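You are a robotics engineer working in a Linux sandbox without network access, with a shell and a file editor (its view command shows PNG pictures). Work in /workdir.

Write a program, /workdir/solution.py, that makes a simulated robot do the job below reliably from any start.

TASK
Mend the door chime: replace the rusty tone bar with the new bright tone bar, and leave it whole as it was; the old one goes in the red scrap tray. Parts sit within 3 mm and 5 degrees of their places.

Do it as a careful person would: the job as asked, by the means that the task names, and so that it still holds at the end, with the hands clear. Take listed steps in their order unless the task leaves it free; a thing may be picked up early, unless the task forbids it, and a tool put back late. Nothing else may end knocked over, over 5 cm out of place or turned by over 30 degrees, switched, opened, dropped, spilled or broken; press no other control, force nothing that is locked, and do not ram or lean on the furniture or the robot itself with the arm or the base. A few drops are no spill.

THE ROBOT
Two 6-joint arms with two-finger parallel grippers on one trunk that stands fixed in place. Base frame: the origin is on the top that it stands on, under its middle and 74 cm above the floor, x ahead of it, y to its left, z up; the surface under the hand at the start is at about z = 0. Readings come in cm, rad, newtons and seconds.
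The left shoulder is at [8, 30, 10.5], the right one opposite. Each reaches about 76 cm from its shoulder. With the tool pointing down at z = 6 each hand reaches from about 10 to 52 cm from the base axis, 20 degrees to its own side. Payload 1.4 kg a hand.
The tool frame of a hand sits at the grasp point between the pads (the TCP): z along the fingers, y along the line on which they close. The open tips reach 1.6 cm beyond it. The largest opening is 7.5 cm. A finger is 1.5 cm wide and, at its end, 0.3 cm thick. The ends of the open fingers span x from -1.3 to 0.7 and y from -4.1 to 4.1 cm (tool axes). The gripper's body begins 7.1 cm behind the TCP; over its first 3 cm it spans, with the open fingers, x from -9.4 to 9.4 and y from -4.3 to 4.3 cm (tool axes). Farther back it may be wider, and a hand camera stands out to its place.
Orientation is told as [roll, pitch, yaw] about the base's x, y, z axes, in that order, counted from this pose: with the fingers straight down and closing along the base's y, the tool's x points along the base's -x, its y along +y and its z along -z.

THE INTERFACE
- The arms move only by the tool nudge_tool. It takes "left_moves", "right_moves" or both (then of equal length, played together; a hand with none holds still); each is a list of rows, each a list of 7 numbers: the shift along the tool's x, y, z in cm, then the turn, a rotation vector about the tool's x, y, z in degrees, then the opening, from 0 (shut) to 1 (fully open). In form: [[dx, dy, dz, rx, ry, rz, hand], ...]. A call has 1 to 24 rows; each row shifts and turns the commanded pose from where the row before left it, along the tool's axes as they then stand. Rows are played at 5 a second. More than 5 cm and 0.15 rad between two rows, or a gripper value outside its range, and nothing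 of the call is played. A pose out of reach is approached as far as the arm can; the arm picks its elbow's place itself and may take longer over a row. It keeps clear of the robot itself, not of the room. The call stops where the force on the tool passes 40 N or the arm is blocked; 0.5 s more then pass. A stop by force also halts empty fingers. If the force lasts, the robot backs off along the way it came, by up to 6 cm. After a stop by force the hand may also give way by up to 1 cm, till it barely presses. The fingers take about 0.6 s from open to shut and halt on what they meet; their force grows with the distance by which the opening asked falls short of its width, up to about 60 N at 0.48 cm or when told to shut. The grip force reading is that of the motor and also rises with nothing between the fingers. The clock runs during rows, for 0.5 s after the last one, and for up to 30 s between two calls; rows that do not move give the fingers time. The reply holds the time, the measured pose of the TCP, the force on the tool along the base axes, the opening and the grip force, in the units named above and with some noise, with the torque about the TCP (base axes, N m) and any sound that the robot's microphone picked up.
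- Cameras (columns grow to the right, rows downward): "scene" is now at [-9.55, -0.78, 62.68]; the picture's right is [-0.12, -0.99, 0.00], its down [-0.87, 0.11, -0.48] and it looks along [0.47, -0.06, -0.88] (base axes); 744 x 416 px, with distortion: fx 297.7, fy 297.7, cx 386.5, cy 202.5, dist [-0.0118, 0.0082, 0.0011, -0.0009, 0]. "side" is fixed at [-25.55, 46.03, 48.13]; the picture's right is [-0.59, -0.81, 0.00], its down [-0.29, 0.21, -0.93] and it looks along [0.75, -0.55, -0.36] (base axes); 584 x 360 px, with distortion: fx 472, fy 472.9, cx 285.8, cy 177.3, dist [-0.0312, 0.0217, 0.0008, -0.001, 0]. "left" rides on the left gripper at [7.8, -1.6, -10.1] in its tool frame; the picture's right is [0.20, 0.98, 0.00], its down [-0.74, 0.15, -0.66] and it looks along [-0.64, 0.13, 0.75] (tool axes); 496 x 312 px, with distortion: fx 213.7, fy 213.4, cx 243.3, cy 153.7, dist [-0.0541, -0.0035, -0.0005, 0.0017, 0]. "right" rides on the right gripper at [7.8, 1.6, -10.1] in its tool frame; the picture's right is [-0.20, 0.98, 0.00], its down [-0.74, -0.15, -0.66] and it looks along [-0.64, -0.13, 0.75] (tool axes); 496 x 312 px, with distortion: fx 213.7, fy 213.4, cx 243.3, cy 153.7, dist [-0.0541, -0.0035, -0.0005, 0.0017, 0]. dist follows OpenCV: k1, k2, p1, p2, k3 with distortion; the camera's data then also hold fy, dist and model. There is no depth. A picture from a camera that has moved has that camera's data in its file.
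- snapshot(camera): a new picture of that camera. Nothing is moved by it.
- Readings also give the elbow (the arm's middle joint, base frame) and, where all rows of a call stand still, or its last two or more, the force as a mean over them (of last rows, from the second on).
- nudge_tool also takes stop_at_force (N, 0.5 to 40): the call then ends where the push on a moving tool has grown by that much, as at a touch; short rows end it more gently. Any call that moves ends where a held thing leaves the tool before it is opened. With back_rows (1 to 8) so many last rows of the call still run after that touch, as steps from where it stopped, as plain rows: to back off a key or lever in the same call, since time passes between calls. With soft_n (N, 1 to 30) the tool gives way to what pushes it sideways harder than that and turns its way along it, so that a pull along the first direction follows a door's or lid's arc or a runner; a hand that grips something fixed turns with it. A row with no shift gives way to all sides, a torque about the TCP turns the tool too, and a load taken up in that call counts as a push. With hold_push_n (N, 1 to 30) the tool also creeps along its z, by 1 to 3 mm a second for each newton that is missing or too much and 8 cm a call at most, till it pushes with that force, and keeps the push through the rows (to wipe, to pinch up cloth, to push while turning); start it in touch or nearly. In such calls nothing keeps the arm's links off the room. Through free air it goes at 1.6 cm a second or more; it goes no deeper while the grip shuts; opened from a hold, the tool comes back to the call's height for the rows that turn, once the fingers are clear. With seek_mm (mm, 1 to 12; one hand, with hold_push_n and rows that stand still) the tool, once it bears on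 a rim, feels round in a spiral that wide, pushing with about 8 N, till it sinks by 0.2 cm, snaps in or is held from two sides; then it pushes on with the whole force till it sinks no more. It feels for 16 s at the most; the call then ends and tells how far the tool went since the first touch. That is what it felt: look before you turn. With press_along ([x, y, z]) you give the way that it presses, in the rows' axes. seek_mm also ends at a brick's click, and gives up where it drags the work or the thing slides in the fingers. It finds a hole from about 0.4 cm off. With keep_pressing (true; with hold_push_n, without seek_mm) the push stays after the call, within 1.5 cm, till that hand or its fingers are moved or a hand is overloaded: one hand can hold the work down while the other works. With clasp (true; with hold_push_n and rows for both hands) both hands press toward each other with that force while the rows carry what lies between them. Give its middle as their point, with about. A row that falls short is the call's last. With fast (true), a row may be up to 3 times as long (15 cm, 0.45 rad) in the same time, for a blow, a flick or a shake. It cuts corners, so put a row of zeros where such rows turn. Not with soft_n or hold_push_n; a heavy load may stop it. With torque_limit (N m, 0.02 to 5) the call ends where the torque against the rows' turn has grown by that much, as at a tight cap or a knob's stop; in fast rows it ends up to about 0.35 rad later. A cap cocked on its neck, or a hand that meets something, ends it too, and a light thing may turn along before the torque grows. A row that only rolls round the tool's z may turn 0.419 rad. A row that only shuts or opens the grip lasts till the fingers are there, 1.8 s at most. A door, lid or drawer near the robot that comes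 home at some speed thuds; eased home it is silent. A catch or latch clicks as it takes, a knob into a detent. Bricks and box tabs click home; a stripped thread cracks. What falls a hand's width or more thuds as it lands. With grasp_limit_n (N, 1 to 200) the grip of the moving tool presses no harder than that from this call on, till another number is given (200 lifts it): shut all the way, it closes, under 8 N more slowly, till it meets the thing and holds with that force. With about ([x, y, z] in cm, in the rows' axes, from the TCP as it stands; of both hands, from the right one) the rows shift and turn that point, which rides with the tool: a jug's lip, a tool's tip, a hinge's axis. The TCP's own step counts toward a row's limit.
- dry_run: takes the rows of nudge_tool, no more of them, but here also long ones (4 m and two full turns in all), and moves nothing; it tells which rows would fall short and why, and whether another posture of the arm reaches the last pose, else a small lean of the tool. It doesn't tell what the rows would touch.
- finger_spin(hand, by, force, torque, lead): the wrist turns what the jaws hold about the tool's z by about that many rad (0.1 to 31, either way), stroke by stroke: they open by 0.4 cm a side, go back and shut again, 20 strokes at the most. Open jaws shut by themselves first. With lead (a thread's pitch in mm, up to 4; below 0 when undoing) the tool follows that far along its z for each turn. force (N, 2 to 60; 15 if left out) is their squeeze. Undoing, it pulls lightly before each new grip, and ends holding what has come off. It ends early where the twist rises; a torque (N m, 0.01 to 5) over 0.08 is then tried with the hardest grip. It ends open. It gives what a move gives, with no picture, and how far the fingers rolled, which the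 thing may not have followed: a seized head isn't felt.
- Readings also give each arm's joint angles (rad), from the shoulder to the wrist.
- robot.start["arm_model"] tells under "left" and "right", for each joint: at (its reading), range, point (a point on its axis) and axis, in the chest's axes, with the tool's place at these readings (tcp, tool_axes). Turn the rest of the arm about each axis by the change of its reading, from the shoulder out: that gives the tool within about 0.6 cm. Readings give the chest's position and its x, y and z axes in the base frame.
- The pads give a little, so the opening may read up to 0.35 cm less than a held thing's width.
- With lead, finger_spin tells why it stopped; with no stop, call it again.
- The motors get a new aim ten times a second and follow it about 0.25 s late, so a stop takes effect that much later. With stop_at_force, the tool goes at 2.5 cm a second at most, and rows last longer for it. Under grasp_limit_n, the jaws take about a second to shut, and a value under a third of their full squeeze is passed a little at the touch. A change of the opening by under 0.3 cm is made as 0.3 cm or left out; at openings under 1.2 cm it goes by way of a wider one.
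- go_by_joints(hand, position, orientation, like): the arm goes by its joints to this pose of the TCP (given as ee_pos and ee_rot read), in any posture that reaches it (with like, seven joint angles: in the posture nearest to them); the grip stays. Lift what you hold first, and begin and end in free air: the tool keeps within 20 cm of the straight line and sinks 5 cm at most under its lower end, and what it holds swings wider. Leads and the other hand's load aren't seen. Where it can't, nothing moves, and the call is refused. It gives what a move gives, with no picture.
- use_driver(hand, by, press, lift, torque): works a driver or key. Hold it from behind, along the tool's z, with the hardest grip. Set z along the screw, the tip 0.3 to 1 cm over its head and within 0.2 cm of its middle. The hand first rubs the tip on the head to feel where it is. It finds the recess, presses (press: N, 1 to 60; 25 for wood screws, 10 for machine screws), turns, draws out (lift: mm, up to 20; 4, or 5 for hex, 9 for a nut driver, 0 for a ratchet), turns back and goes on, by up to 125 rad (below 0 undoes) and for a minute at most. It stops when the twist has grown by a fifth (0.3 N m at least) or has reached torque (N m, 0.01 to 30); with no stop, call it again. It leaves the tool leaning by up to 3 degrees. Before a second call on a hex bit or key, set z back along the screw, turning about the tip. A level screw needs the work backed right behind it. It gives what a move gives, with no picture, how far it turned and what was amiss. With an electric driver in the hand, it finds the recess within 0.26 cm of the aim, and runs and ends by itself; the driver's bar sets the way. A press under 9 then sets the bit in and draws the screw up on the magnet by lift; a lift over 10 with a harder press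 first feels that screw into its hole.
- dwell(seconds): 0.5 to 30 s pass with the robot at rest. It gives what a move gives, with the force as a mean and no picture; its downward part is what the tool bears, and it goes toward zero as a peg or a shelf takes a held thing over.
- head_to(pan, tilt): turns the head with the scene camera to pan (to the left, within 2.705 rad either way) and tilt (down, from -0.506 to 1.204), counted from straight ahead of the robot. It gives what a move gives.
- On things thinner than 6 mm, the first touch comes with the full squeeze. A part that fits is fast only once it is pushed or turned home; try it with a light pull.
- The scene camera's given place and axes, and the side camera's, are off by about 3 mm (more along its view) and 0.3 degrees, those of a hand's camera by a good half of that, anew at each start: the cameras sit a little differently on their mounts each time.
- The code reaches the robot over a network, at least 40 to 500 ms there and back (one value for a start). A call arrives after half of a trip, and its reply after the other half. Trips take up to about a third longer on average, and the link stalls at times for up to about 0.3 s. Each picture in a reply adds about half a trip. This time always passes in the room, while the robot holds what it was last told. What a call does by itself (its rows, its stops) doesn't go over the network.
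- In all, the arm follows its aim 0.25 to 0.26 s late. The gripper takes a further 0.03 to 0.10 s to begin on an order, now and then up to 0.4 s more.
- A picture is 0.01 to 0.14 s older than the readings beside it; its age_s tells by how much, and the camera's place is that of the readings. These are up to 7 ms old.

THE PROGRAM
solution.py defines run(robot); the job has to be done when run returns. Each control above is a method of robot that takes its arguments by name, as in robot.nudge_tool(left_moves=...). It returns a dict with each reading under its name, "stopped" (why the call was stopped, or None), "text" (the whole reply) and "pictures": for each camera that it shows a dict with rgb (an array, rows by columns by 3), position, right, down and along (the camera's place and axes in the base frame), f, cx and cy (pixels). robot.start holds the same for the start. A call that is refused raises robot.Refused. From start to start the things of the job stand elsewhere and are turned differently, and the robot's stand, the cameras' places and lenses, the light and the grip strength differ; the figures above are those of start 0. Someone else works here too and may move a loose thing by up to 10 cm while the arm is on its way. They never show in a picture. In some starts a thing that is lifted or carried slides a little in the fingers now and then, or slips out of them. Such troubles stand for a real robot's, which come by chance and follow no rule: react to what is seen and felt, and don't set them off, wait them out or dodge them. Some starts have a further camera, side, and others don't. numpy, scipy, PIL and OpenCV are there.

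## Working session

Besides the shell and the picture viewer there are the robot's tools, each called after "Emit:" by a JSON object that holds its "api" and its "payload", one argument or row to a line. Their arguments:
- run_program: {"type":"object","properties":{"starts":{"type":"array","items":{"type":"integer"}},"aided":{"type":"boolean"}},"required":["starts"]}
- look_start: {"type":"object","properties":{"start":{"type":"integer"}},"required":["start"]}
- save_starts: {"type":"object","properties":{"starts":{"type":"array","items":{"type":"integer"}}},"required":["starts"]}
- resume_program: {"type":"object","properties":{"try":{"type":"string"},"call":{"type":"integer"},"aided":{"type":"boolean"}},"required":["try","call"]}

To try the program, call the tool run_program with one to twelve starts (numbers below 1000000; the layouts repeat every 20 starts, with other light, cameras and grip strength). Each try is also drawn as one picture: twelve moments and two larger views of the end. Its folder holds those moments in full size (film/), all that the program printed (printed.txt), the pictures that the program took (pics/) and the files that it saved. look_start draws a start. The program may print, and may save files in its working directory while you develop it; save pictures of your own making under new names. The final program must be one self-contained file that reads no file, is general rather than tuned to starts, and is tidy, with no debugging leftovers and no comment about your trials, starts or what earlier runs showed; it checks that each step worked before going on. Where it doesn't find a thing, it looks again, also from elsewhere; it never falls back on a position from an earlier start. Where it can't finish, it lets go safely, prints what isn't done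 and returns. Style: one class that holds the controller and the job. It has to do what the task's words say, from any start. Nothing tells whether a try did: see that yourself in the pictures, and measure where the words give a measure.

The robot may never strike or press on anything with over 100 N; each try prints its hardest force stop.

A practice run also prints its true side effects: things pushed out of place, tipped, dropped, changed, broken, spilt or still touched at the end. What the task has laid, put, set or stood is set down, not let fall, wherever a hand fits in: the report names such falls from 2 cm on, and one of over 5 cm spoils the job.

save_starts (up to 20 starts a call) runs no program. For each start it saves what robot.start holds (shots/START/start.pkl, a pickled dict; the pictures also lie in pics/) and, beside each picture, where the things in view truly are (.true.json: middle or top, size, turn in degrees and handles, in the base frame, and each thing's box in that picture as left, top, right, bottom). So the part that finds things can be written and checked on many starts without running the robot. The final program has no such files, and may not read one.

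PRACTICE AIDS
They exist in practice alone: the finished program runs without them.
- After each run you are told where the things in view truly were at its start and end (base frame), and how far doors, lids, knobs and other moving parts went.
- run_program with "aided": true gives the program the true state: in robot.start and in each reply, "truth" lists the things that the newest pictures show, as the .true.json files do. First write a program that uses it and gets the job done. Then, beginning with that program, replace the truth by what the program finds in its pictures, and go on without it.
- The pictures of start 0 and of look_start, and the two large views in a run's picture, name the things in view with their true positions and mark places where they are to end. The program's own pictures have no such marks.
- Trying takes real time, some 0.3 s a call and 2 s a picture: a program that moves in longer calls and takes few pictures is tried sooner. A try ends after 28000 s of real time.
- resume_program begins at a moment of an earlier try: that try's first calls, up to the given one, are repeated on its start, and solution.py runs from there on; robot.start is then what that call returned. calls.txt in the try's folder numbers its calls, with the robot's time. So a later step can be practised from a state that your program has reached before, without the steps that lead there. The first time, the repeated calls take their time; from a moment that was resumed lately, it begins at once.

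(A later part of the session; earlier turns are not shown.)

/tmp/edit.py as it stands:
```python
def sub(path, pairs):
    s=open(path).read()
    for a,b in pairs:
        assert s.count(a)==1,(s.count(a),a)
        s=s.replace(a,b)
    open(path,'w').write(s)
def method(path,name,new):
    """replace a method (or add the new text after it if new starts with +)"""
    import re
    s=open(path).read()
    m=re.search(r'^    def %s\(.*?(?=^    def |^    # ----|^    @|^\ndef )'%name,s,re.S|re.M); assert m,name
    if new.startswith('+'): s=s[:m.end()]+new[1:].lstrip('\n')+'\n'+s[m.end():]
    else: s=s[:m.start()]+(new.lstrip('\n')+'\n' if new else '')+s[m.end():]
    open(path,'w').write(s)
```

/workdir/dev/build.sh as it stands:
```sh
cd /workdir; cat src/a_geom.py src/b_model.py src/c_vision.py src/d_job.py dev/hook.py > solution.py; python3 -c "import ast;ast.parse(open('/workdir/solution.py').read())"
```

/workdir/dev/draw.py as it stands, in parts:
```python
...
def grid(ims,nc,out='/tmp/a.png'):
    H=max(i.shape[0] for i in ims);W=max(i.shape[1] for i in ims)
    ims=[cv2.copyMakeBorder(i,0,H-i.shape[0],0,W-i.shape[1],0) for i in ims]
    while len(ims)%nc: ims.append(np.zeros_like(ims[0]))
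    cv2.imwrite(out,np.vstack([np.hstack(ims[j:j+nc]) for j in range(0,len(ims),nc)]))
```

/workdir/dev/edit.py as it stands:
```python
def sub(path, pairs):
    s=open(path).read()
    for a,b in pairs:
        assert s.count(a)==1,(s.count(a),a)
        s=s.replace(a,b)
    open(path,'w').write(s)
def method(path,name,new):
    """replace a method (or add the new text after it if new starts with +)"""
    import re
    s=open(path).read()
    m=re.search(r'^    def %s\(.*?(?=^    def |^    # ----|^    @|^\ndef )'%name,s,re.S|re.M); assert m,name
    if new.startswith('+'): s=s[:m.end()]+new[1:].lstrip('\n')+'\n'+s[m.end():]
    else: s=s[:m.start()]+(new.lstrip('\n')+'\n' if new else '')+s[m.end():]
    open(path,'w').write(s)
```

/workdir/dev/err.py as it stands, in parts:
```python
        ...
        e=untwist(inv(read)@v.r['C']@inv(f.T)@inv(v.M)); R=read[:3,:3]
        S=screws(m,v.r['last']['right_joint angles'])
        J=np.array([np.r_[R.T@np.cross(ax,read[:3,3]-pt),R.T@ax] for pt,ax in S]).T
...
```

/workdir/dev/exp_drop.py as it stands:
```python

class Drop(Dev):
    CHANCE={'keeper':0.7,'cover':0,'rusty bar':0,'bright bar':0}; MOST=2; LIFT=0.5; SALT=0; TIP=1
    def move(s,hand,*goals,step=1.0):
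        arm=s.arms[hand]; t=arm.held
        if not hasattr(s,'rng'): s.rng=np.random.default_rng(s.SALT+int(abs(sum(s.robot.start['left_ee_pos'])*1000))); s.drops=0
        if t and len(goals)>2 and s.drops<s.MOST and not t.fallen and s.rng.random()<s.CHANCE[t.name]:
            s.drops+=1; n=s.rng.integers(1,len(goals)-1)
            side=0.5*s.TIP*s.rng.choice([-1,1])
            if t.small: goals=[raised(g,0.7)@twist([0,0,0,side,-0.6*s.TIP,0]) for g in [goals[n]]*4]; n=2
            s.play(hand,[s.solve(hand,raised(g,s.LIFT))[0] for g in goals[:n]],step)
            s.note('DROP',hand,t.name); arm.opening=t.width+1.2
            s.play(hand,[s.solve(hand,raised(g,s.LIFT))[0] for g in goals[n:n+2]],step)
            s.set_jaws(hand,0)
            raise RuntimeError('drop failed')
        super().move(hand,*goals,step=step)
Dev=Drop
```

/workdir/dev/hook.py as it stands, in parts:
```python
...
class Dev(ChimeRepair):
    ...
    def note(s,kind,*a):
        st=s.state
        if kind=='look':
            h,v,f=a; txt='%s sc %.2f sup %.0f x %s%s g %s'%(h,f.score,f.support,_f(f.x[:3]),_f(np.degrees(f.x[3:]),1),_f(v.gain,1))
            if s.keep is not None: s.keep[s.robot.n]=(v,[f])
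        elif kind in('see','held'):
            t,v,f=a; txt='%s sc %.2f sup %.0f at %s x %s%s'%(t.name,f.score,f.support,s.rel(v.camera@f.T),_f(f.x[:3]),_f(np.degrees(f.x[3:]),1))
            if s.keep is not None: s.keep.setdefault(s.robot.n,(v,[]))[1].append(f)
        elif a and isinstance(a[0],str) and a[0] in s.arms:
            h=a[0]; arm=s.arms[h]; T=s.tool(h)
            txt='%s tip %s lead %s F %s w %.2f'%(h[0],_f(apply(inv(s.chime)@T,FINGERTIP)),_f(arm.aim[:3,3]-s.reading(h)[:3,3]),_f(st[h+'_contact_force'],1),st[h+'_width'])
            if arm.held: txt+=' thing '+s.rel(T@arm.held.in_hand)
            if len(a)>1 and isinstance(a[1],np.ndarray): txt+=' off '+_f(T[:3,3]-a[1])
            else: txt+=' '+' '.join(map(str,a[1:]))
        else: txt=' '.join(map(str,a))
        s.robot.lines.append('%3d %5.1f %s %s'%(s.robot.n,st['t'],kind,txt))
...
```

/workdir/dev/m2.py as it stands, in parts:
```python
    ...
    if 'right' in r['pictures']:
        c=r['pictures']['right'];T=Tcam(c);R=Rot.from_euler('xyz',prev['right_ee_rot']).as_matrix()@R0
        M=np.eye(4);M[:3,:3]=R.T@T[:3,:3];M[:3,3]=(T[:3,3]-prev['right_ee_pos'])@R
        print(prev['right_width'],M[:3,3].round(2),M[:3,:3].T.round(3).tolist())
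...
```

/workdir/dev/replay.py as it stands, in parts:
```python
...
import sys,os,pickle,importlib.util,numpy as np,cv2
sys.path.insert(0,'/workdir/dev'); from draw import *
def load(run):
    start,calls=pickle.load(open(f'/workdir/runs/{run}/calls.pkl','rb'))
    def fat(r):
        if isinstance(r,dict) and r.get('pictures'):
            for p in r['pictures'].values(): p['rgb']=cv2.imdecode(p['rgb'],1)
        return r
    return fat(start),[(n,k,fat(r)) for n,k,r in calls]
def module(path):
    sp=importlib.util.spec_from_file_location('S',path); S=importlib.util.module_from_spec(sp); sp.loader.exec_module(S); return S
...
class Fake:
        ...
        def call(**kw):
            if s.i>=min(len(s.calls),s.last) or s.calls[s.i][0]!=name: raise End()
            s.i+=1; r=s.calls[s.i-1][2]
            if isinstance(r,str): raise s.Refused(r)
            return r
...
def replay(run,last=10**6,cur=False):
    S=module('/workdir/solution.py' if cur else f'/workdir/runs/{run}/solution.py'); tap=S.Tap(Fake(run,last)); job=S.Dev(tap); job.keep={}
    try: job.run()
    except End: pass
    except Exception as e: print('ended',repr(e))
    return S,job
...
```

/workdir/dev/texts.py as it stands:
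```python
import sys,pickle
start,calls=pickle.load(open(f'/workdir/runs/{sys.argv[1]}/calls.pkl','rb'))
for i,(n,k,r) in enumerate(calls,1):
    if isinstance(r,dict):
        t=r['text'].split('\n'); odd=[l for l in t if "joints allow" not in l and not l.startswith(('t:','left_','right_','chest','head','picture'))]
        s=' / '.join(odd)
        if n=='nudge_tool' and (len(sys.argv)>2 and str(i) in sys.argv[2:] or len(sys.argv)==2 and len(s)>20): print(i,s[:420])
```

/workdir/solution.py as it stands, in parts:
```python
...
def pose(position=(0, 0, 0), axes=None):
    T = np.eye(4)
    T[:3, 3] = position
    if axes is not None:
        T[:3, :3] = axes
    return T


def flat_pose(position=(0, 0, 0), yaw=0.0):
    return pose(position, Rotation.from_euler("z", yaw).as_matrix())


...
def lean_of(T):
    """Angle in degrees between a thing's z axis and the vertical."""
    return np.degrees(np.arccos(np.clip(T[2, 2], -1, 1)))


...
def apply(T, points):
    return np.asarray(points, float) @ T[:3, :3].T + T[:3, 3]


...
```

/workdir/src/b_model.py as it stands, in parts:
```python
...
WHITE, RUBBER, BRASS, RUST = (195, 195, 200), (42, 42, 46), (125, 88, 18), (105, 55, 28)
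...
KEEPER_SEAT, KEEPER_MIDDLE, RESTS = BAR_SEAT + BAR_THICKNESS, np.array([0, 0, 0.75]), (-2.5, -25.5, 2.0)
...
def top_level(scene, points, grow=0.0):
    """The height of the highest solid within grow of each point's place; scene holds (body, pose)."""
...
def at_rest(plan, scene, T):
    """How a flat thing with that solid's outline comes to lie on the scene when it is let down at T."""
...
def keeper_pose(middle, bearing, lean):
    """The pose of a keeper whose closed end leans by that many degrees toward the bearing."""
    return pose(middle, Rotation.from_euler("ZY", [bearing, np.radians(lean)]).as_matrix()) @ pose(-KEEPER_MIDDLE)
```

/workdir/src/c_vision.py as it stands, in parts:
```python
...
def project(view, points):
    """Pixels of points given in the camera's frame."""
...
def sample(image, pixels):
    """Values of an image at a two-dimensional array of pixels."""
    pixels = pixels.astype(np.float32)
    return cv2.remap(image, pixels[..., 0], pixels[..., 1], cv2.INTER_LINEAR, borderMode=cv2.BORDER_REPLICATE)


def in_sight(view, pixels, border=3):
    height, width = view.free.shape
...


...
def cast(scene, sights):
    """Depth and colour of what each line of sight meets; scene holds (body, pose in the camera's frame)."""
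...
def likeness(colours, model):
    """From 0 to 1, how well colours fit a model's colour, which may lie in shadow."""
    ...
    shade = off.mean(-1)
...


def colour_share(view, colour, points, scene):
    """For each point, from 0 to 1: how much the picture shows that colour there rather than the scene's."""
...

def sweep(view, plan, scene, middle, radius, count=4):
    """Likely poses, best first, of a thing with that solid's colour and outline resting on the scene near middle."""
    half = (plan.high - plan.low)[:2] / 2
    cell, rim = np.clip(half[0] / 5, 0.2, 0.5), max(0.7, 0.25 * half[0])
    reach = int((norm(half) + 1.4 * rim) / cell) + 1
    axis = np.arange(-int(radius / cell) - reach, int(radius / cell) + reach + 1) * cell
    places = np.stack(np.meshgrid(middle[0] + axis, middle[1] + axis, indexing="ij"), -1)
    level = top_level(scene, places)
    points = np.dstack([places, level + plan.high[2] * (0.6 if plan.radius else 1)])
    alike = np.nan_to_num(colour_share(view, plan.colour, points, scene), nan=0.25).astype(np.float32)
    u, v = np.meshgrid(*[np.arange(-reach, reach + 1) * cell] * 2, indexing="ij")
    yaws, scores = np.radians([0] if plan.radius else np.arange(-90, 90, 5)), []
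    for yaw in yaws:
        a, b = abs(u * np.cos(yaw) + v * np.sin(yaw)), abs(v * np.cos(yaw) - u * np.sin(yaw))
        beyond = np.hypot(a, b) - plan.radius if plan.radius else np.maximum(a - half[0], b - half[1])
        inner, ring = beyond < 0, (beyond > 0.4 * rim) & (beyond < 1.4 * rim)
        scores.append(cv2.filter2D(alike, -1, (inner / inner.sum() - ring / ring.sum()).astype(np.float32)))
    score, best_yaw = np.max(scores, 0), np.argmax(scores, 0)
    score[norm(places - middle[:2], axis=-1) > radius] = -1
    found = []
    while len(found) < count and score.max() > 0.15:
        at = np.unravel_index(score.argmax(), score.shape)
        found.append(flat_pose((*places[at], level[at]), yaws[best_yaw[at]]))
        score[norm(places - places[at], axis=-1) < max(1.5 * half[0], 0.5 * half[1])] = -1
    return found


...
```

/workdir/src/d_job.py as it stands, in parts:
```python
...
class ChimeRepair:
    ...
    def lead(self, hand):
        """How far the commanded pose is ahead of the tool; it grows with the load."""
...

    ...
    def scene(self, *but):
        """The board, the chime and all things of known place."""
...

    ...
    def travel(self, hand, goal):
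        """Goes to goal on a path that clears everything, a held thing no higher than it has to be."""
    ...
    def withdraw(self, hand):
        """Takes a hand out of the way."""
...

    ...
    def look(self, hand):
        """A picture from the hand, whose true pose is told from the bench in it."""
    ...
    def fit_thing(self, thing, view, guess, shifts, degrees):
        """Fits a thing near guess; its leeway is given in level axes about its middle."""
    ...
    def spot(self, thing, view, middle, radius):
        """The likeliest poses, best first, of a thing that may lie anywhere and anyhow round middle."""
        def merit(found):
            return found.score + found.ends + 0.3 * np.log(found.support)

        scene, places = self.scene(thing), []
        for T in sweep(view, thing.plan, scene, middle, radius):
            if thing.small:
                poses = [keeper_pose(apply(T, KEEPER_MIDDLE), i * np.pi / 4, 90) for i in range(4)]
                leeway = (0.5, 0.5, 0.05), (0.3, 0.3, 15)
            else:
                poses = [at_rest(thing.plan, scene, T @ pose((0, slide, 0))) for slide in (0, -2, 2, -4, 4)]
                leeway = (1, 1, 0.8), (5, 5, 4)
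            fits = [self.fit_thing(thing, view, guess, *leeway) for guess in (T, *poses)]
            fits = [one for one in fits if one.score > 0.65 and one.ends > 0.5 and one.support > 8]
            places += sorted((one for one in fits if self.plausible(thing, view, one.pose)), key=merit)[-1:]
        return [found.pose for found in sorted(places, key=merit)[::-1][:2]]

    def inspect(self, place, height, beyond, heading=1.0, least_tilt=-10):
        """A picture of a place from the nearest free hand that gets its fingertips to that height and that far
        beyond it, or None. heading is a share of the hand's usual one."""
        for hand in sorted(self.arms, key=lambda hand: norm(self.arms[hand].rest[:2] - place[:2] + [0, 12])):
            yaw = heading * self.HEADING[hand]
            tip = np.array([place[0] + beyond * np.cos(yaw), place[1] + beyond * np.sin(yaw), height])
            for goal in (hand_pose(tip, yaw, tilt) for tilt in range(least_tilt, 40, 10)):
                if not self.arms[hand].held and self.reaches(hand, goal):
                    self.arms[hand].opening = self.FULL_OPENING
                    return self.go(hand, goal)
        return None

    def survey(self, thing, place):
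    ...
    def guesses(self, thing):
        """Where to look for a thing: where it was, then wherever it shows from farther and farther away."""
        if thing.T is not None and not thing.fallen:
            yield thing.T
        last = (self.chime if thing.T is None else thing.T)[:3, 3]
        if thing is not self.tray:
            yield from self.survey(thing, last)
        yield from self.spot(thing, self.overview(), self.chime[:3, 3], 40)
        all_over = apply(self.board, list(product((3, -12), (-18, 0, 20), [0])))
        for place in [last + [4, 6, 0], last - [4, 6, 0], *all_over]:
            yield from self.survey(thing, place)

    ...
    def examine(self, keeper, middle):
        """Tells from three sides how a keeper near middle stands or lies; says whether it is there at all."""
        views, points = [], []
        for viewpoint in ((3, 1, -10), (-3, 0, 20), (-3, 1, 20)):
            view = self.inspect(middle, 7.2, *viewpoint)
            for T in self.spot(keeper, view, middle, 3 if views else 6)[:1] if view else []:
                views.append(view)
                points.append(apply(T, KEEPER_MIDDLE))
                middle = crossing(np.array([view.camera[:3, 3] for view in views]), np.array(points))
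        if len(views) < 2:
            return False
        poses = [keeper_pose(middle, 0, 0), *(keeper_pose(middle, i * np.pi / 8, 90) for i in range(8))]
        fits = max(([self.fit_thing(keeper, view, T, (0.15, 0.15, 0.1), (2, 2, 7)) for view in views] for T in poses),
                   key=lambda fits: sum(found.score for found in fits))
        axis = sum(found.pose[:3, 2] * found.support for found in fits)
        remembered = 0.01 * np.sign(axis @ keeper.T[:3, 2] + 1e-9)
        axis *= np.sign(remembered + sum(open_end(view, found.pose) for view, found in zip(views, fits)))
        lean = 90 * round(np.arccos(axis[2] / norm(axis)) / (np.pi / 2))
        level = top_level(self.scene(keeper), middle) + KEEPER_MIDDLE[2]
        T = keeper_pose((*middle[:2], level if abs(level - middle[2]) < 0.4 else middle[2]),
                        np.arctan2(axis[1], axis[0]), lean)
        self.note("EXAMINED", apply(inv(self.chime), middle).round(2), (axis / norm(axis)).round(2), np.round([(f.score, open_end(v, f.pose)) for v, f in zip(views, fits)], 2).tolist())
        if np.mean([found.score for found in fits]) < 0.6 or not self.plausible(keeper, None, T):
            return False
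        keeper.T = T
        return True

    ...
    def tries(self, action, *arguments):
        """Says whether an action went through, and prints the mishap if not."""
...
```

View /tmp/c.png

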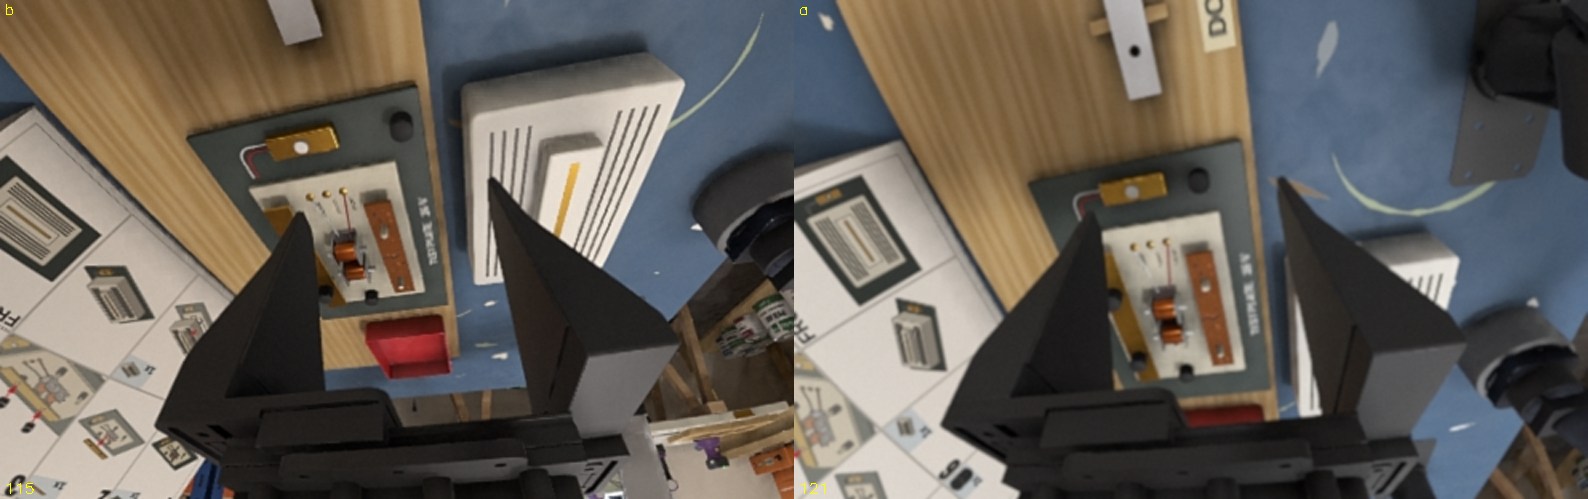

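```bash
cd /workdir; cat > /tmp/e.py <<'E'
import sys,re; sys.path.insert(0,'/workdir/dev')
from edit import *
s=open('src/c_vision.py').read()
a=s.index('def sweep('); b=s.index('# -----',a)
s=s[:a]+'''def grid(middle, radius, cell):
    axis = np.arange(-int(radius / cell), int(radius / cell) + 1) * cell
    return np.stack(np.meshgrid(middle[0] + axis, middle[1] + axis, indexing="ij"), -1)


def peaks(score, places, apart, count=4):
    """Indices of the highest scores that lie that far apart."""
    found = []
    while len(found) < count and score.max() > 0.15:
        found.append(np.unravel_index(score.argmax(), score.shape))
        score = score * (norm(places - places[found[-1]], axis=-1) > apart)
    return found


def sweep(view, plan, scene, middle, radius):
    """Likely poses, best first, of a thing with that box's colour and outline resting on the scene near middle."""
    half = (plan.high - plan.low)[:2] / 2
    cell, rim = np.clip(half[0] / 5, 0.2, 0.5), max(0.7, 0.25 * half[0])
    reach = norm(half) + 1.4 * rim + cell
    places, kernel_places = grid(middle, radius + reach, cell), grid((0, 0), reach, cell)
    level = top_level(scene, places)
    alike = np.nan_to_num(colour_share(view, plan.colour, np.dstack([places, level + plan.high[2]]), scene), nan=0.25)
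    yaws, scores = np.radians(np.arange(-90, 90, 5)), []
    for yaw in yaws:
        beyond = (abs(kernel_places @ flat_pose(yaw=yaw)[:2, :2]) - half).max(-1)
        inner, ring = beyond < 0, (beyond > 0.4 * rim) & (beyond < 1.4 * rim)
        kernel = inner / inner.sum() - ring / ring.sum()
        scores.append(cv2.filter2D(alike.astype(np.float32), -1, kernel.astype(np.float32)))
    score, best_yaw = np.max(scores, 0) * (norm(places - middle[:2], axis=-1) < radius), np.argmax(scores, 0)
    return [flat_pose((*places[at], level[at]), yaws[best_yaw[at]])
            for at in peaks(score, places, max(1.5 * half[0], 0.5 * half[1]))]


def dark_spots(view, scene, middle, radius):
    """Likely places, best first, of a keeper's middle: unexplained dark spots that stand out to nearly all sides."""
    places = grid(middle, radius, 0.25)
    points = np.dstack([places, top_level(scene, places) + KEEPER_MIDDLE[2]])
    seen = apply(inv(view.camera), points)
    sights = seen / norm(seen, axis=-1)[..., None]
    across = np.cross(sights, (0, 1, 0))
    across /= norm(across, axis=-1)[..., None]
    ways = [across * np.cos(angle) + np.cross(sights, across) * np.sin(angle) for angle in np.arange(12) * np.pi / 6]
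    image = cv2.GaussianBlur(view.rgb, (0, 0), 0.9) / view.gain.astype(np.float32)
    inner = np.array([sample(image, project(view, seen + 0.45 * way)) for way in ways[::2]])
    rings = np.array([sample(image, project(view, seen + 1.35 * way)) for way in ways])
    change = np.log(rings + 12) - np.log(inner.mean(0) + 12)
    shade = change.mean(-1)
    stands_out = np.percentile(np.maximum(shade, 0) + 2 * norm(change - shade[..., None], axis=-1), 20, axis=0)
    expected = cast([(body, inv(view.camera) @ T) for body, T in scene], seen.reshape(-1, 3))[1]
    unexplained = ~(expected.max(1) <= max(RUBBER)).reshape(shade.shape[1:])
    score = np.tanh(3 * stands_out) * np.sqrt(likeness(inner, 1.2 * np.array(RUBBER)).mean(0)) * unexplained
    score *= in_sight(view, project(view, seen)) & (seen[..., 2] > 2)
    return [points[at] for at in peaks(score, places, 1.5)]


'''+s[b:]
open('src/c_vision.py','w').write(s)
p='src/d_job.py'
sub(p,[('''        scene, places = self.scene(thing), []
        for T in sweep(view, thing.plan, scene, middle, radius):
            if thing.small:
                poses = [keeper_pose(apply(T, KEEPER_MIDDLE), i * np.pi / 4, 90) for i in range(4)]
                leeway = (0.5, 0.5, 0.05), (0.3, 0.3, 15)
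            else:
                poses = [at_rest(thing.plan, scene, T @ pose((0, slide, 0))) for slide in (0, -2, 2, -4, 4)]
                leeway = (1, 1, 0.8), (5, 5, 4)
            fits = [self.fit_thing(thing, view, guess, *leeway) for guess in (T, *poses)]
''','''        scene, places = self.scene(thing), []
        if thing.small:
            leeway = (0.4, 0.4, 0.05), (0.3, 0.3, 15)
            choices = [keeper_poses(point, 4) for point in dark_spots(view, scene, middle, radius)]
        else:
            leeway = (1, 1, 0.8), (5, 5, 4)
            choices = [[T, *(at_rest(thing.plan, scene, T @ pose((0, slide, 0))) for slide in (0, -2, 2, -4, 4))]
                       for T in sweep(view, thing.plan, scene, middle, radius)]
        for poses in choices:
            fits = [self.fit_thing(thing, view, guess, *leeway) for guess in poses]
'''),
('''        poses = [keeper_pose(middle, 0, 0), *(keeper_pose(middle, i * np.pi / 8, 90) for i in range(8))]
        fits = max(([self.fit_thing(keeper, view, T, (0.15, 0.15, 0.1), (2, 2, 7)) for view in views] for T in poses),
                   key=lambda fits: sum(found.score for found in fits))
''','''        fits = max(([self.fit_thing(keeper, view, T, (0.15, 0.15, 0.1), (2, 2, 7)) for view in views]
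                    for T in keeper_poses(middle, 8)), key=lambda fits: sum(found.score for found in fits))
'''),
('''                    return self.go(hand, goal)
        return None
''','''                    return self.look(hand) if self.tries(self.bring, hand, goal) else None
        return None
'''),
('''list(product((3, -12), (-18, 0, 20), [0]))''','''list(product((6, -6), (-18, 0, 20), [0]))'''),
])
method(p,'go','''
    def bring(self, hand, goal):
        """Travels to goal once the other hand is out of the way."""
        for other in self.arms:
            if other != hand:
                self.withdraw(other)
        self.arms[hand].resting = False
        self.travel(hand, goal)

    def go(self, hand, goal):
        """Takes the hand to goal and returns a picture from there."""
        self.bring(hand, goal)
        return self.look(hand)
''')
open('src/b_model.py','a').write('''

def keeper_poses(middle, count):
    """A keeper standing, and lying along that many bearings."""
    return [keeper_pose(middle, 0, 0), *(keeper_pose(middle, i * np.pi / count, 90) for i in range(count))]
''')
E
python3 /tmp/e.py; sh dev/build.sh; cat > dev/t8.py <<'E'
"""t8.py RUN keeper-index x,y(true, chime frame) call... : keeper spotting in the saved looks with the current code"""
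import sys,time; sys.path.insert(0,'/workdir/dev')
from replay import *
import copy
run=sys.argv[1]; ki=int(sys.argv[2]); p=np.array(list(map(float,sys.argv[3].split(',')))); want=list(map(int,sys.argv[4:]))
S0,job=replay(run,max(want)); S=module('/workdir/solution.py')
job.__class__=S.Dev; k=job.keepers[ki]; m=S.apply(job.chime,(*p,0))
keep=job.keep; job.keep=None
for n in want:
    if n not in keep: continue
    v=keep[n][0]; t0=time.time()
    d=S.dark_spots(v,job.scene(k),m,20); t1=time.time(); L=len(job.robot.lines)
    r=job.spot(k,v,m,20)
    print(n,v.rgb.shape[1],'spots',[S.apply(S.inv(job.chime),x)[:2].round(1).tolist() for x in d],'found',[(S.apply(S.inv(job.chime)@T,S.KEEPER_MIDDLE).round(1).tolist(),round(S.lean_of(T))) for T in r],'%.1f %.1f'%(t1-t0,time.time()-t1))
    print('      ',' '.join(l.split()[5] for l in job.robot.lines[L:]))
E
python3 dev/t8.py 019_start28 1 -7,-12.3 115 117 119 121 123 125 2>&1 | tail -12; python3 dev/t8.py 019_start26 1 -5,-12.4 121 123 125 130 132 134 | tail -12
```

```text
115 496 spots [[-6.7, -13.0], [-10.8, -11.3], [-21.7, -14.1], [-10.8, -8.8]] found [([-7.0, -12.3, 2.7], 0), ([-10.8, -8.9, 0.7], 90)] 0.2 1.3
       1.00 0.70 0.89 0.94 0.92 0.47 0.53 0.68 0.52 0.70 0.46 0.39 0.54 0.45 0.51 0.55 0.67 0.56 0.53 0.48
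117 744 spots [[-24.2, -31.8], [-7.2, -12.3], [3.0, -10.5], [-6.8, 3.5]] found [([-7.0, -12.3, 2.7], 90), ([-25.1, -31.2, 0.7], 90)] 0.2 1.4
       0.54 0.57 0.57 0.82 0.41 1.00 1.00 0.97 0.97 1.00 0.47 0.63 0.45 0.66 0.47 0.51 0.46 0.46 0.47 0.47
119 496 spots [[-7.0, -12.5], [-10.8, 0.9], [-10.8, -11.6], [-10.8, -9.1]] found [([-7.0, -12.3, 2.7], 0), ([-10.8, -11.7, 0.7], 90)] 0.2 1.2
       1.00 0.56 0.54 0.70 0.75 0.48 0.58 0.34 0.36 0.39 0.63 0.69 0.53 0.38 0.55 0.41 0.41 0.53 0.36 0.54
121 496 spots [[-22.2, -14.1], [-7.2, -13.1], [-19.2, -14.3], [-10.8, -11.8]] found [([-7.0, -12.4, 2.7], 90), ([-11.3, -11.8, 0.7], 90)] 0.2 1.5
       0.58 0.50 0.62 0.69 0.72 1.00 0.74 1.00 1.00 0.78 0.59 0.32 0.29 0.51 0.54 0.70 0.60 0.66 0.52 0.80
123 496 spots [[0.0, -14.0], [-7.0, -12.8], [-0.5, -3.0], [-9.7, -13.3]] found [([-6.9, -12.3, 2.6], 0)] 0.2 1.6
       0.33 0.54 0.58 0.61 0.54 1.00 1.00 1.00 0.64 0.68 0.45 0.57 0.60 0.69 0.80 0.25 0.37 0.44 0.44 0.20
125 496 spots [[-11.7, -12.6], [-6.5, -12.5], [-14.3, 6.7], [-11.0, -14.1]] found [([-6.2, -12.3, 2.7], 90), ([-11.0, -12.5, 5.0], 90)] 0.2 1.4
       0.65 0.72 0.49 0.61 0.63 0.85 0.76 0.81 0.78 0.78 0.35 0.41 0.30 0.45 0.28 0.54 0.42 0.57 0.70 0.29
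121 496 spots [[-5.0, -12.6], [-22.0, -3.9], [-10.5, -3.4], [-18.8, -4.2]] found [([-4.9, -12.3, 2.6], 0), ([-10.7, -2.8, 0.8], 90)] 0.2 1.3
       1.00 0.70 0.69 0.81 0.73 0.65 0.51 0.55 0.50 0.62 0.60 0.79 0.44 0.61 0.54 0.60 0.67 0.33 0.70 0.38
123 496 spots [[-9.8, -3.2], [-9.8, -5.9], [-9.8, -7.7], [-10.0, -9.9]] found [] 0.2 1.3
       0.33 0.39 0.38 0.43 0.44 0.17 0.22 0.22 0.26 0.14 0.17 0.23 0.23 0.23 0.27 0.23 0.27 0.29 0.35 0.29
125 496 spots [[-5.5, -11.9], [-4.0, -12.1], [-10.3, -4.4], [-24.3, -2.2]] found [([-4.4, -12.5, 2.6], 0), ([-4.8, -12.4, 2.7], 0)] 0.2 1.3
       0.95 0.72 0.76 0.78 0.89 0.97 0.69 0.78 0.76 0.86 0.49 0.50 0.47 0.61 0.52 0.29 0.29 0.27 0.58 0.31
130 496 spots [[-4.7, -12.6], [-10.5, -1.4], [-22.0, -4.2], [-10.5, -3.4]] found [([-4.9, -12.4, 2.6], 0), ([-10.7, -3.5, 0.8], 90)] 0.2 1.4
       1.00 0.70 0.79 0.79 0.66 0.67 0.67 0.39 0.63 0.32 0.74 0.56 0.45 0.49 0.49 0.53 0.74 0.40 0.59 0.64
132 496 spots [[-9.8, -3.4], [-8.8, -0.7], [-9.8, -5.4], [-9.8, -7.2]] found [([-8.9, -0.5, 1.9], 90)] 0.2 1.4
       0.38 0.37 0.26 0.37 0.25 0.56 0.49 0.57 0.71 0.51 0.18 0.20 0.26 0.26 0.23 0.15 0.20 0.26 0.26 0.23
134 496 spots [[-5.3, -11.9], [-2.2, -31.4], [-23.0, -3.7], [-3.8, -12.4]] found [([-4.2, -12.6, 2.6], 0), ([-4.5, -12.5, 2.7], 0)] 0.2 1.4
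       0.86 0.74 0.53 0.58 0.81 0.48 0.64 0.71 0.51 0.49 0.78 0.74 0.41 0.41 0.53 0.84 0.77 0.51 0.54 0.81
```

```bash
cd /workdir; python3 - <<'E'
import sys; sys.path.insert(0,'/workdir/dev')
from edit import *
sub('src/c_vision.py',[('peaks(score, places, 1.5)]','peaks(score, places, 2.0, 6)]')])
sub('src/d_job.py',[('for found in fits]) < 0.6 or','for found in fits]) < 0.73 or')])
sub('dev/exp_drop.py',[('LIFT=0.5; SALT=0; TIP=1','LIFT=1.0; SALT=0; TIP=1.4')])
E
sh dev/build.sh; cat dev/exp_drop.py >> solution.py; cat > dev/sum.sh <<'E'
cd /workdir; for d in runs/$1*; do echo "== $d"; grep -E "DROP|MISHAP|EXAM|TURN|STOP|Traceback|Error|REFUSED" $d/log.txt | sed -E 's/ lead.* w / w /' | cut -c1-170 | head -${2:-30}; python3 dev/texts.py $(basename $d) | grep "out of reach" | head -4 | sed 's/out of reach, approached as far as the arm can//' | cut -c1-170; done
E
```

```text
(no output)
```

Emit:
{"api": "run_program", "payload": {
  "starts": [28,26]
}}

```text
start 28: the program ran to its end; ended at 589 s after 363 calls; force stops 1, the hardest at 40 N; side effects: none; picture: runs/020_start28/film.png
truly, at the start (base frame, cm): bright tone bar middle [36.9, -28.5, 2.2], turned -90.0 degrees; chime cover middle [39.4, -3.0, 4.8], turned -90.0 degrees; red scrap tray top [37.4, 23.0, 1.5], turned -90.0 degrees; red scrap tray middle [37.4, 23.0, 2.7], turned -90.0 degrees; orange crew t-shirt middle [49.1, -51.1, 4.6], its own corners (two of the hem, then the upper outer ends) [[53.4, -41.3, 0.2], [51.5, -44.5, 0.2], [45.1, -41.5, 3.1], [46.5, -41.6, 0.4]], the middle of its top edge [47.0, -57.0, 7.9], 12% lying open; chime test plate middle [39.4, -3.0, 3.1], turned -90.0 degrees; chime repair board middle [43.4, -3.0, 1.0], turned -90.0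 degrees; door chime leaflet middle [67.7, -1.0, 13.3], turned -89.0 degrees
truly, at the end (base frame, cm): brass tone bar middle [43.4, -3.0, 3.8], turned -90.0 degrees; bright tone bar middle [36.9, -28.5, 2.2], turned -90.0 degrees; rubber keeper middle [43.4, 1.0, 4.7], turned -90.0 degrees; rubber keeper middle [43.4, -7.0, 4.7], turned -90.0 degrees; rubber keeper middle [39.5, 5.2, 3.4], turned 156.0 degrees; rubber keeper middle [32.9, -19.5, 2.0], turned -73.0 degrees; chime cover middle [21.6, -6.0, 2.8], turned -90.0 degrees; rusty tone bar middle [31.5, -6.6, 4.1], turned -6.0 degrees; red scrap tray top [37.4, 23.0, 1.5], turned -90.0 degrees; orange crew t-shirt middle [49.3, -51.1, 4.5], its own corners (two of the hem, then the upper outer ends) [[53.4, -41.3, 0.2], [51.5, -44.5, 0.1], [44.0, -40.8, 2.9], [46.7, -41.3, 0.4]], the middle of its top edge [46.9, -56.8, 7.7], 13% lying open; red scrap tray middle [37.4, 23.0, 2.7], turned -90.0 degrees; chime test plate middle [39.4, -3.0, 3.1], turned -90.0 degrees; chime repair board middle [43.4, -3.0, 1.0], turned -90.0 degrees
The right hand was stopped.
The keeper slipped out of the fingers.
The right hand was stopped.
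The right hand was stopped.
The right hand was stopped.
The right hand was stopped.
The fingers missed the rusty bar.
The fingers missed the rusty bar.
The fingers missed the rusty bar.
The fingers missed the rusty bar.
The fingers did not get down beside the rusty bar.
The fingers missed the rusty bar.
The fingers missed the rusty bar.
The fingers missed the rusty bar.
Not done: put the rusty bar in the tray, put the bright bar on, put a keeper on, put a keeper on, put the cover on.

start 26: the program ran to its end; ended at 535 s after 436 calls; force stops 0; side effects: none; picture: runs/020_start26/film.png
truly, at the start (base frame, cm): bright tone bar middle [31.9, -38.5, 2.2], turned -90.0 degrees; chime cover middle [34.4, -13.0, 4.8], turned -90.0 degrees; red scrap tray top [32.4, 13.0, 1.5], turned -90.0 degrees; chime test plate middle [34.4, -13.0, 3.1], turned -90.0 degrees; chime repair board middle [38.4, -13.0, 1.0], turned -90.0 degrees; red scrap tray middle [32.4, 13.0, 2.7], turned -90.0 degrees; door chime leaflet middle [63.0, -12.0, 13.3], turned -92.0 degrees; orange crew t-shirt middle [44.1, -61.1, 4.6], its own corners (two of the hem, then the upper outer ends) [[48.4, -51.3, 0.2], [46.5, -54.5, 0.2], [40.1, -51.5, 3.1], [41.5, -51.6, 0.4]], the middle of its top edge [42.0, -67.0, 7.9], 12% lying open
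truly, at the end (base frame, cm): brass tone bar middle [38.4, -13.0, 3.8], turned -90.0 degrees; bright tone bar middle [30.4, -13.0, 3.8], turned -90.0 degrees; rubber keeper middle [38.4, -9.0, 4.7], turned -90.0 degrees; rubber keeper middle [30.4, -9.0, 4.7], turned -93.0 degrees; rubber keeper middle [30.4, -17.0, 4.7], turned -166.0 degrees; chime cover middle [34.4, -13.0, 4.8], turned -90.0 degrees; rusty tone bar middle [32.4, 13.1, 1.8], turned -90.0 degrees; red scrap tray top [32.4, 13.0, 1.5], turned -90.0 degrees; orange crew t-shirt middle [44.1, -61.1, 4.6], its own corners (two of the hem, then the upper outer ends) [[48.4, -51.3, 0.2], [46.5, -54.5, 0.2], [40.1, -51.5, 3.1], [41.5, -51.6, 0.4]], the middle of its top edge [42.0, -67.0, 7.9], 12% lying open; red scrap tray middle [32.4, 13.0, 2.7], turned -90.0 degrees; chime test plate middle [34.4, -13.0, 3.1], turned -90.0 degrees; chime repair board middle [38.4, -13.0, 1.0], turned -90.0 degrees; door chime leaflet middle [63.0, -12.0, 13.3], turned -92.0 degrees
The keeper slipped out of the fingers.
The keeper slipped out of the fingers.
The chime is mended.
```

```bash
cd /workdir; sh dev/sum.sh 020
```

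```text
== runs/020_start26
 80 105.2 DROP r tip [-4.35 -10.21 7.45] w 1.51 thing [-4.05 -9.89 7.25][47.9 -37.2 -15.1] keeper
 82 107.8 MISHAP the keeper slipped out of the fingers
 92 131.1 EXAMINED [ -4.39 -18.22   1.97] [ 0.62  0.78 -0.01] [[0.85, 0.0], [0.82, 0.0], [0.82, 0.05]]
 92 131.1 TURN r tip [-4.50 -21.12 7.11] w 7.50 off [-112.03 -34.20 -26.32]
127 181.0 EXAMINED [  5.31 -22.99   1.96] [-0.99  0.12  0.03] [[0.98, 0.0], [0.83, -0.05], [1.0, 0.0]]
127 181.0 TURN r tip [5.39 -25.87 7.25] w 7.48 off [46.86 -38.95 43.82]
158 228.7 EXAMINED [  5.84 -22.71   1.99] [-0.01 -0.    1.  ] [[1.0, 0.3], [0.91, 0.15], [1.0, 0.12]]
170 244.6 DROP r tip [-3.06 -16.62 5.99] w 1.34 thing [-2.92 -16.49 5.87][47.7 -39.7 -3.2] keeper
172 246.7 MISHAP the keeper slipped out of the fingers
182 269.7 EXAMINED [ -0.9  -16.94   2.06] [ 0.29 -0.96  0.02] [[0.91, 0.0], [0.9, 0.0], [0.71, -0.09]]
182 269.7 TURN r tip [-1.01 -19.82 7.15] w 7.50 off [-73.53 -32.90 33.72]
213 314.2 EXAMINED [  5.15 -22.55   1.95] [-0.01  0.    1.  ] [[1.0, 0.31], [1.0, 0.12], [1.0, 0.11]]
== runs/020_start28
 65   STOP stopped in row 11 (right hand): the force on the tool passed its limit at 40 N (the readings are from after the stop); the command
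 65  89.4 MISHAP the right hand was stopped
 66  92.4 DROP r tip [-2.38 8.17 8.15] w 1.49 thing [-2.66 8.59 7.97][53.9 36.5 7.5] keeper
 68  94.5 MISHAP the keeper slipped out of the fingers
 78 117.0 EXAMINED [-0.86  6.37  3.43] [ 0.  0. -1.] [[1.0, -0.5], [0.91, -0.33], [0.98, -0.36]]
 78 117.0 TURN r tip [-1.19 3.54 7.33] w 7.49 off [41.52 0.37 43.90]
115 175.7 MISHAP the right hand was stopped
116 176.9 MISHAP the right hand was stopped
126 208.2 EXAMINED [-4.11 -4.36  5.49] [ 0.92  0.38 -0.  ] [[0.78, 0.16], [0.82, 0.0]]
132 224.5 EXAMINED [-4.13 -4.46  5.57] [0.94 0.34 0.  ] [[0.83, 0.26], [0.79, 0.0]]
150 274.4 EXAMINED [  4.65 -22.19   1.93] [-0.06 -1.    0.03] [[1.0, 0.0], [1.0, 0.0], [1.0, -0.12]]
150 274.4 TURN r tip [4.34 -25.57 6.69] w 7.49 off [-43.02 -28.76 43.26]
176 315.9 MISHAP the right hand was stopped
177 317.2 MISHAP the right hand was stopped
187 348.0 EXAMINED [-10.37  -4.64   2.33] [ 1.   -0.09  0.01] [[0.73, 0.0], [0.58, 0.0]]
193 364.5 EXAMINED [-4.13 -4.38  5.52] [ 0.4  -0.92  0.  ] [[0.73, 0.0], [0.87, -0.12]]
211 414.4 EXAMINED [  4.92 -23.14   1.91] [0. 0. 1.] [[1.0, 0.3], [1.0, 0.11], [1.0, 0.1]]
270 483.6 MISHAP the fingers missed the rusty bar
285 498.5 MISHAP the fingers missed the rusty bar
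297 511.1 MISHAP the fingers missed the rusty bar
310 525.3 MISHAP the fingers missed the rusty bar
321 537.2 MISHAP the fingers did not get down beside the rusty bar
334 551.5 MISHAP the fingers missed the rusty bar
348 567.6 MISHAP the fingers missed the rusty bar
360 581.5 MISHAP the fingers missed the rusty bar
115 right hand : row 18 (row 18: the arm would meet the robot's body; short by 1.7 cm and 0.105 rad) / stops so far: 1, the hardest at 40 N
116 right hand : row 3 (row 3: the arm would meet the robot's body; short by 0.5 cm and 0.105 rad) / stops so far: 1, the hardest at 40 N
176 right hand : row 17 (row 17: the arm would meet the robot's body; short by 0.6 cm and 0.035 rad) / stops so far: 1, the hardest at 40 N
177 right hand : row 3 (row 3: the arm would meet the robot's body; short by 0.5 cm and 0.105 rad) / stops so far: 1, the hardest at 40 N
```

```bash
cd /workdir; python3 - <<'E'
import sys; sys.path.insert(0,'/workdir/dev')
from edit import *
sub('dev/hook.py',[("        elif a and isinstance(a[0],str) and a[0] in s.arms:","        elif kind!='TURN' and a and isinstance(a[0],str) and a[0] in s.arms:")])
import pickle,numpy as np
from scipy.spatial.transform import Rotation
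start,calls=pickle.load(open('runs/020_start28/calls.pkl','rb'))
for i in (115,116,118,176,177,179):
    r=calls[i-1][2]; print(i,r['right_ee_pos'],np.round(Rotation.from_euler('xyz',r['right_ee_rot']).as_euler('ZXY',degrees=True)),r['right_joint angles'],r['right_contact_force'])
E
sed -n '/^11[2-9]/p;/^17[4-9]/p' runs/020_start28/log.txt | grep -v " see " | cut -c1-170; sed -n '/^25[5-9]/p;/^26[0-9]/p;/^270/p' runs/020_start28/log.txt | cut -c1-170
```

```text
115 [17.42, -32.61, 9.23] [84.  2. 13.] [0.394, -0.49, 0.0, 2.379, 1.384, 1.754, -1.061] [2.0, 0.9, 1.1]
116 [17.44, -32.87, 9.18] [82.  0. 13.] [0.375, -0.497, 0.0, 2.386, 1.372, 1.761, -1.038] [0.6, -0.2, 0.2]
118 [31.26, -42.98, 13.16] [87.  6. -9.] [-0.394, 0.12, 0.0, 1.658, 1.51, 1.459, -1.92] [0.0, 0.4, -0.7]
176 [17.43, -32.96, 8.89] [81.  2. 13.] [0.347, -0.473, 0.0, 2.384, 1.368, 1.745, -1.056] [1.1, -1.6, -0.3]
177 [17.3, -33.36, 8.83] [78.  1. 12.] [0.311, -0.482, 0.0, 2.389, 1.361, 1.749, -1.033] [-0.8, -1.1, -0.1]
179 [31.19, -42.87, 13.11] [88.  5. -9.] [-0.398, 0.113, 0.0, 1.669, 1.506, 1.452, -1.93] [-0.9, 0.0, -0.8]
112 162.2 look scene sc 0.73 sup 125 x [-0.06 -0.21 -0.50][0.1 0.0 -0.2] g [1.3 1.3 1.3]
113 169.4 move r tip [11.52 -38.18 7.27] lead [0.09 -0.24 -0.10] F [-1.2 0.4 -0.4] w 7.49 off [-0.08 0.24 0.07]
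114 169.4 look right sc 1.00 sup 6 x [0.03 0.00 -0.00][0.0 0.0 -0.0] g [1.0 1.0 1.0]
115 175.7 MISHAP the right hand was stopped
116 176.9 MISHAP the right hand was stopped
117 180.1 move r tip [-7.96 -40.39 11.70] lead [0.32 0.23 0.37] F [-1.5 1.4 -0.2] w 7.49 off [-0.34 -0.27 -0.69]
118 184.8 move l tip [6.10 3.19 13.71] lead [-0.13 -0.18 0.27] F [-2.2 0.4 -0.5] w 7.49 off [0.11 0.19 -0.29]
119 184.8 look left sc 0.59 sup 130 x [0.03 0.60 0.14][-0.1 -0.5 0.3] g [1.1 1.0 1.1]
174 310.1 move r tip [10.85 -38.89 6.78] lead [0.82 0.54 0.41] F [-1.3 0.6 0.5] w 7.49 off [-0.82 -0.58 -0.42]
175 310.1 look right sc 1.00 sup 6 x [0.05 -0.00 0.01][0.0 0.0 -0.0] g [1.0 1.0 1.0]
176 315.9 MISHAP the right hand was stopped
177 317.2 MISHAP the right hand was stopped
178 320.3 move r tip [-8.05 -40.18 11.72] lead [0.43 0.02 0.35] F [0.2 1.2 0.1] w 7.49 off [-0.44 -0.07 -0.67]
179 324.9 move l tip [6.09 3.06 13.84] lead [-0.13 -0.06 0.12] F [-2.8 0.9 -2.5] w 7.49 off [0.10 0.07 -0.16]
255 463.8 sink r tip [-6.46 -16.63 1.48] lead [-0.03 0.05 -0.47] F [-0.7 0.1 3.7] w 1.45 thing [-6.45 -16.56 1.66][0.1 -0.3 -0.6] off [0.04 -0.07 1.46]
256 464.6 sink r tip [-6.47 -16.60 1.47] lead [-0.05 0.07 -0.86] F [-0.8 -1.3 7.4] w 1.45 thing [-6.46 -16.53 1.66][0.1 -0.3 -0.6] off [0.03 -0.04 1.45]
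257 465.4 sink r tip [-6.47 -16.61 1.45] lead [-0.07 0.09 -1.24] F [-0.5 0.0 10.7] w 1.45 thing [-6.46 -16.54 1.64][0.0 -0.4 -0.6] off [0.03 -0.04 1.44]
260 469.1 move r tip [-6.46 -16.78 4.18] lead [0.14 0.06 0.19] F [0.5 0.9 -0.2] w 2.67 off [-0.04 -0.13 -0.42]
261 469.1 look right sc 0.66 sup 48 x [-0.00 0.00 -0.01][-0.0 -0.0 0.0] g [0.8 0.7 0.7]
261 469.1 see keeper sc 1.00 sup 30 at [-6.44 -16.60 1.20][0.0 0.0 -0.7] x [-0.01 0.01 0.00][0.0 0.0 0.0]
262 472.7 move r tip [-7.77 -40.10 11.88] lead [0.15 -0.01 0.22] F [0.2 0.7 -1.0] w 2.67 off [-0.17 -0.00 -0.51]
263 477.6 move l tip [-3.90 -0.14 6.79] lead [-0.15 0.13 -0.38] F [0.3 -0.9 0.0] w 3.80 off [0.12 -0.11 0.34]
264 477.6 look left sc 0.66 sup 105 x [-0.13 0.06 -0.17][-0.0 -0.3 -0.1] g [1.0 1.0 1.0]
265 479.2 move l tip [-3.99 -0.14 4.20] lead [-0.04 0.11 0.21] F [0.8 -0.7 0.7] w 3.80 off [0.04 -0.13 -0.15]
266 479.2 look left sc 0.63 sup 100 x [-0.03 0.03 -0.14][0.1 -0.2 -0.1] g [1.0 0.9 1.0]
267 480.8 settled l tip [-3.93 0.01 4.22] lead [-0.11 0.09 0.33] F [0.3 -0.3 0.5] w 3.30 off [0.07 0.01 -0.13]
268 481.8 sink l tip [-4.08 -0.03 3.65] lead [-0.01 0.11 0.34] F [0.2 -0.7 1.1] w 3.30 off [-0.07 -0.02 0.36]
269 482.6 sink l tip [-4.03 -0.04 3.33] lead [-0.01 0.14 0.39] F [0.6 -0.8 0.7] w 3.30 off [-0.03 -0.03 0.03]
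270 483.6 gripped l tip [-3.98 0.01 3.32] lead [-0.06 0.09 0.40] F [-0.3 0.0 0.4] w 0.00 
270 483.6 MISHAP the fingers missed the rusty bar
```

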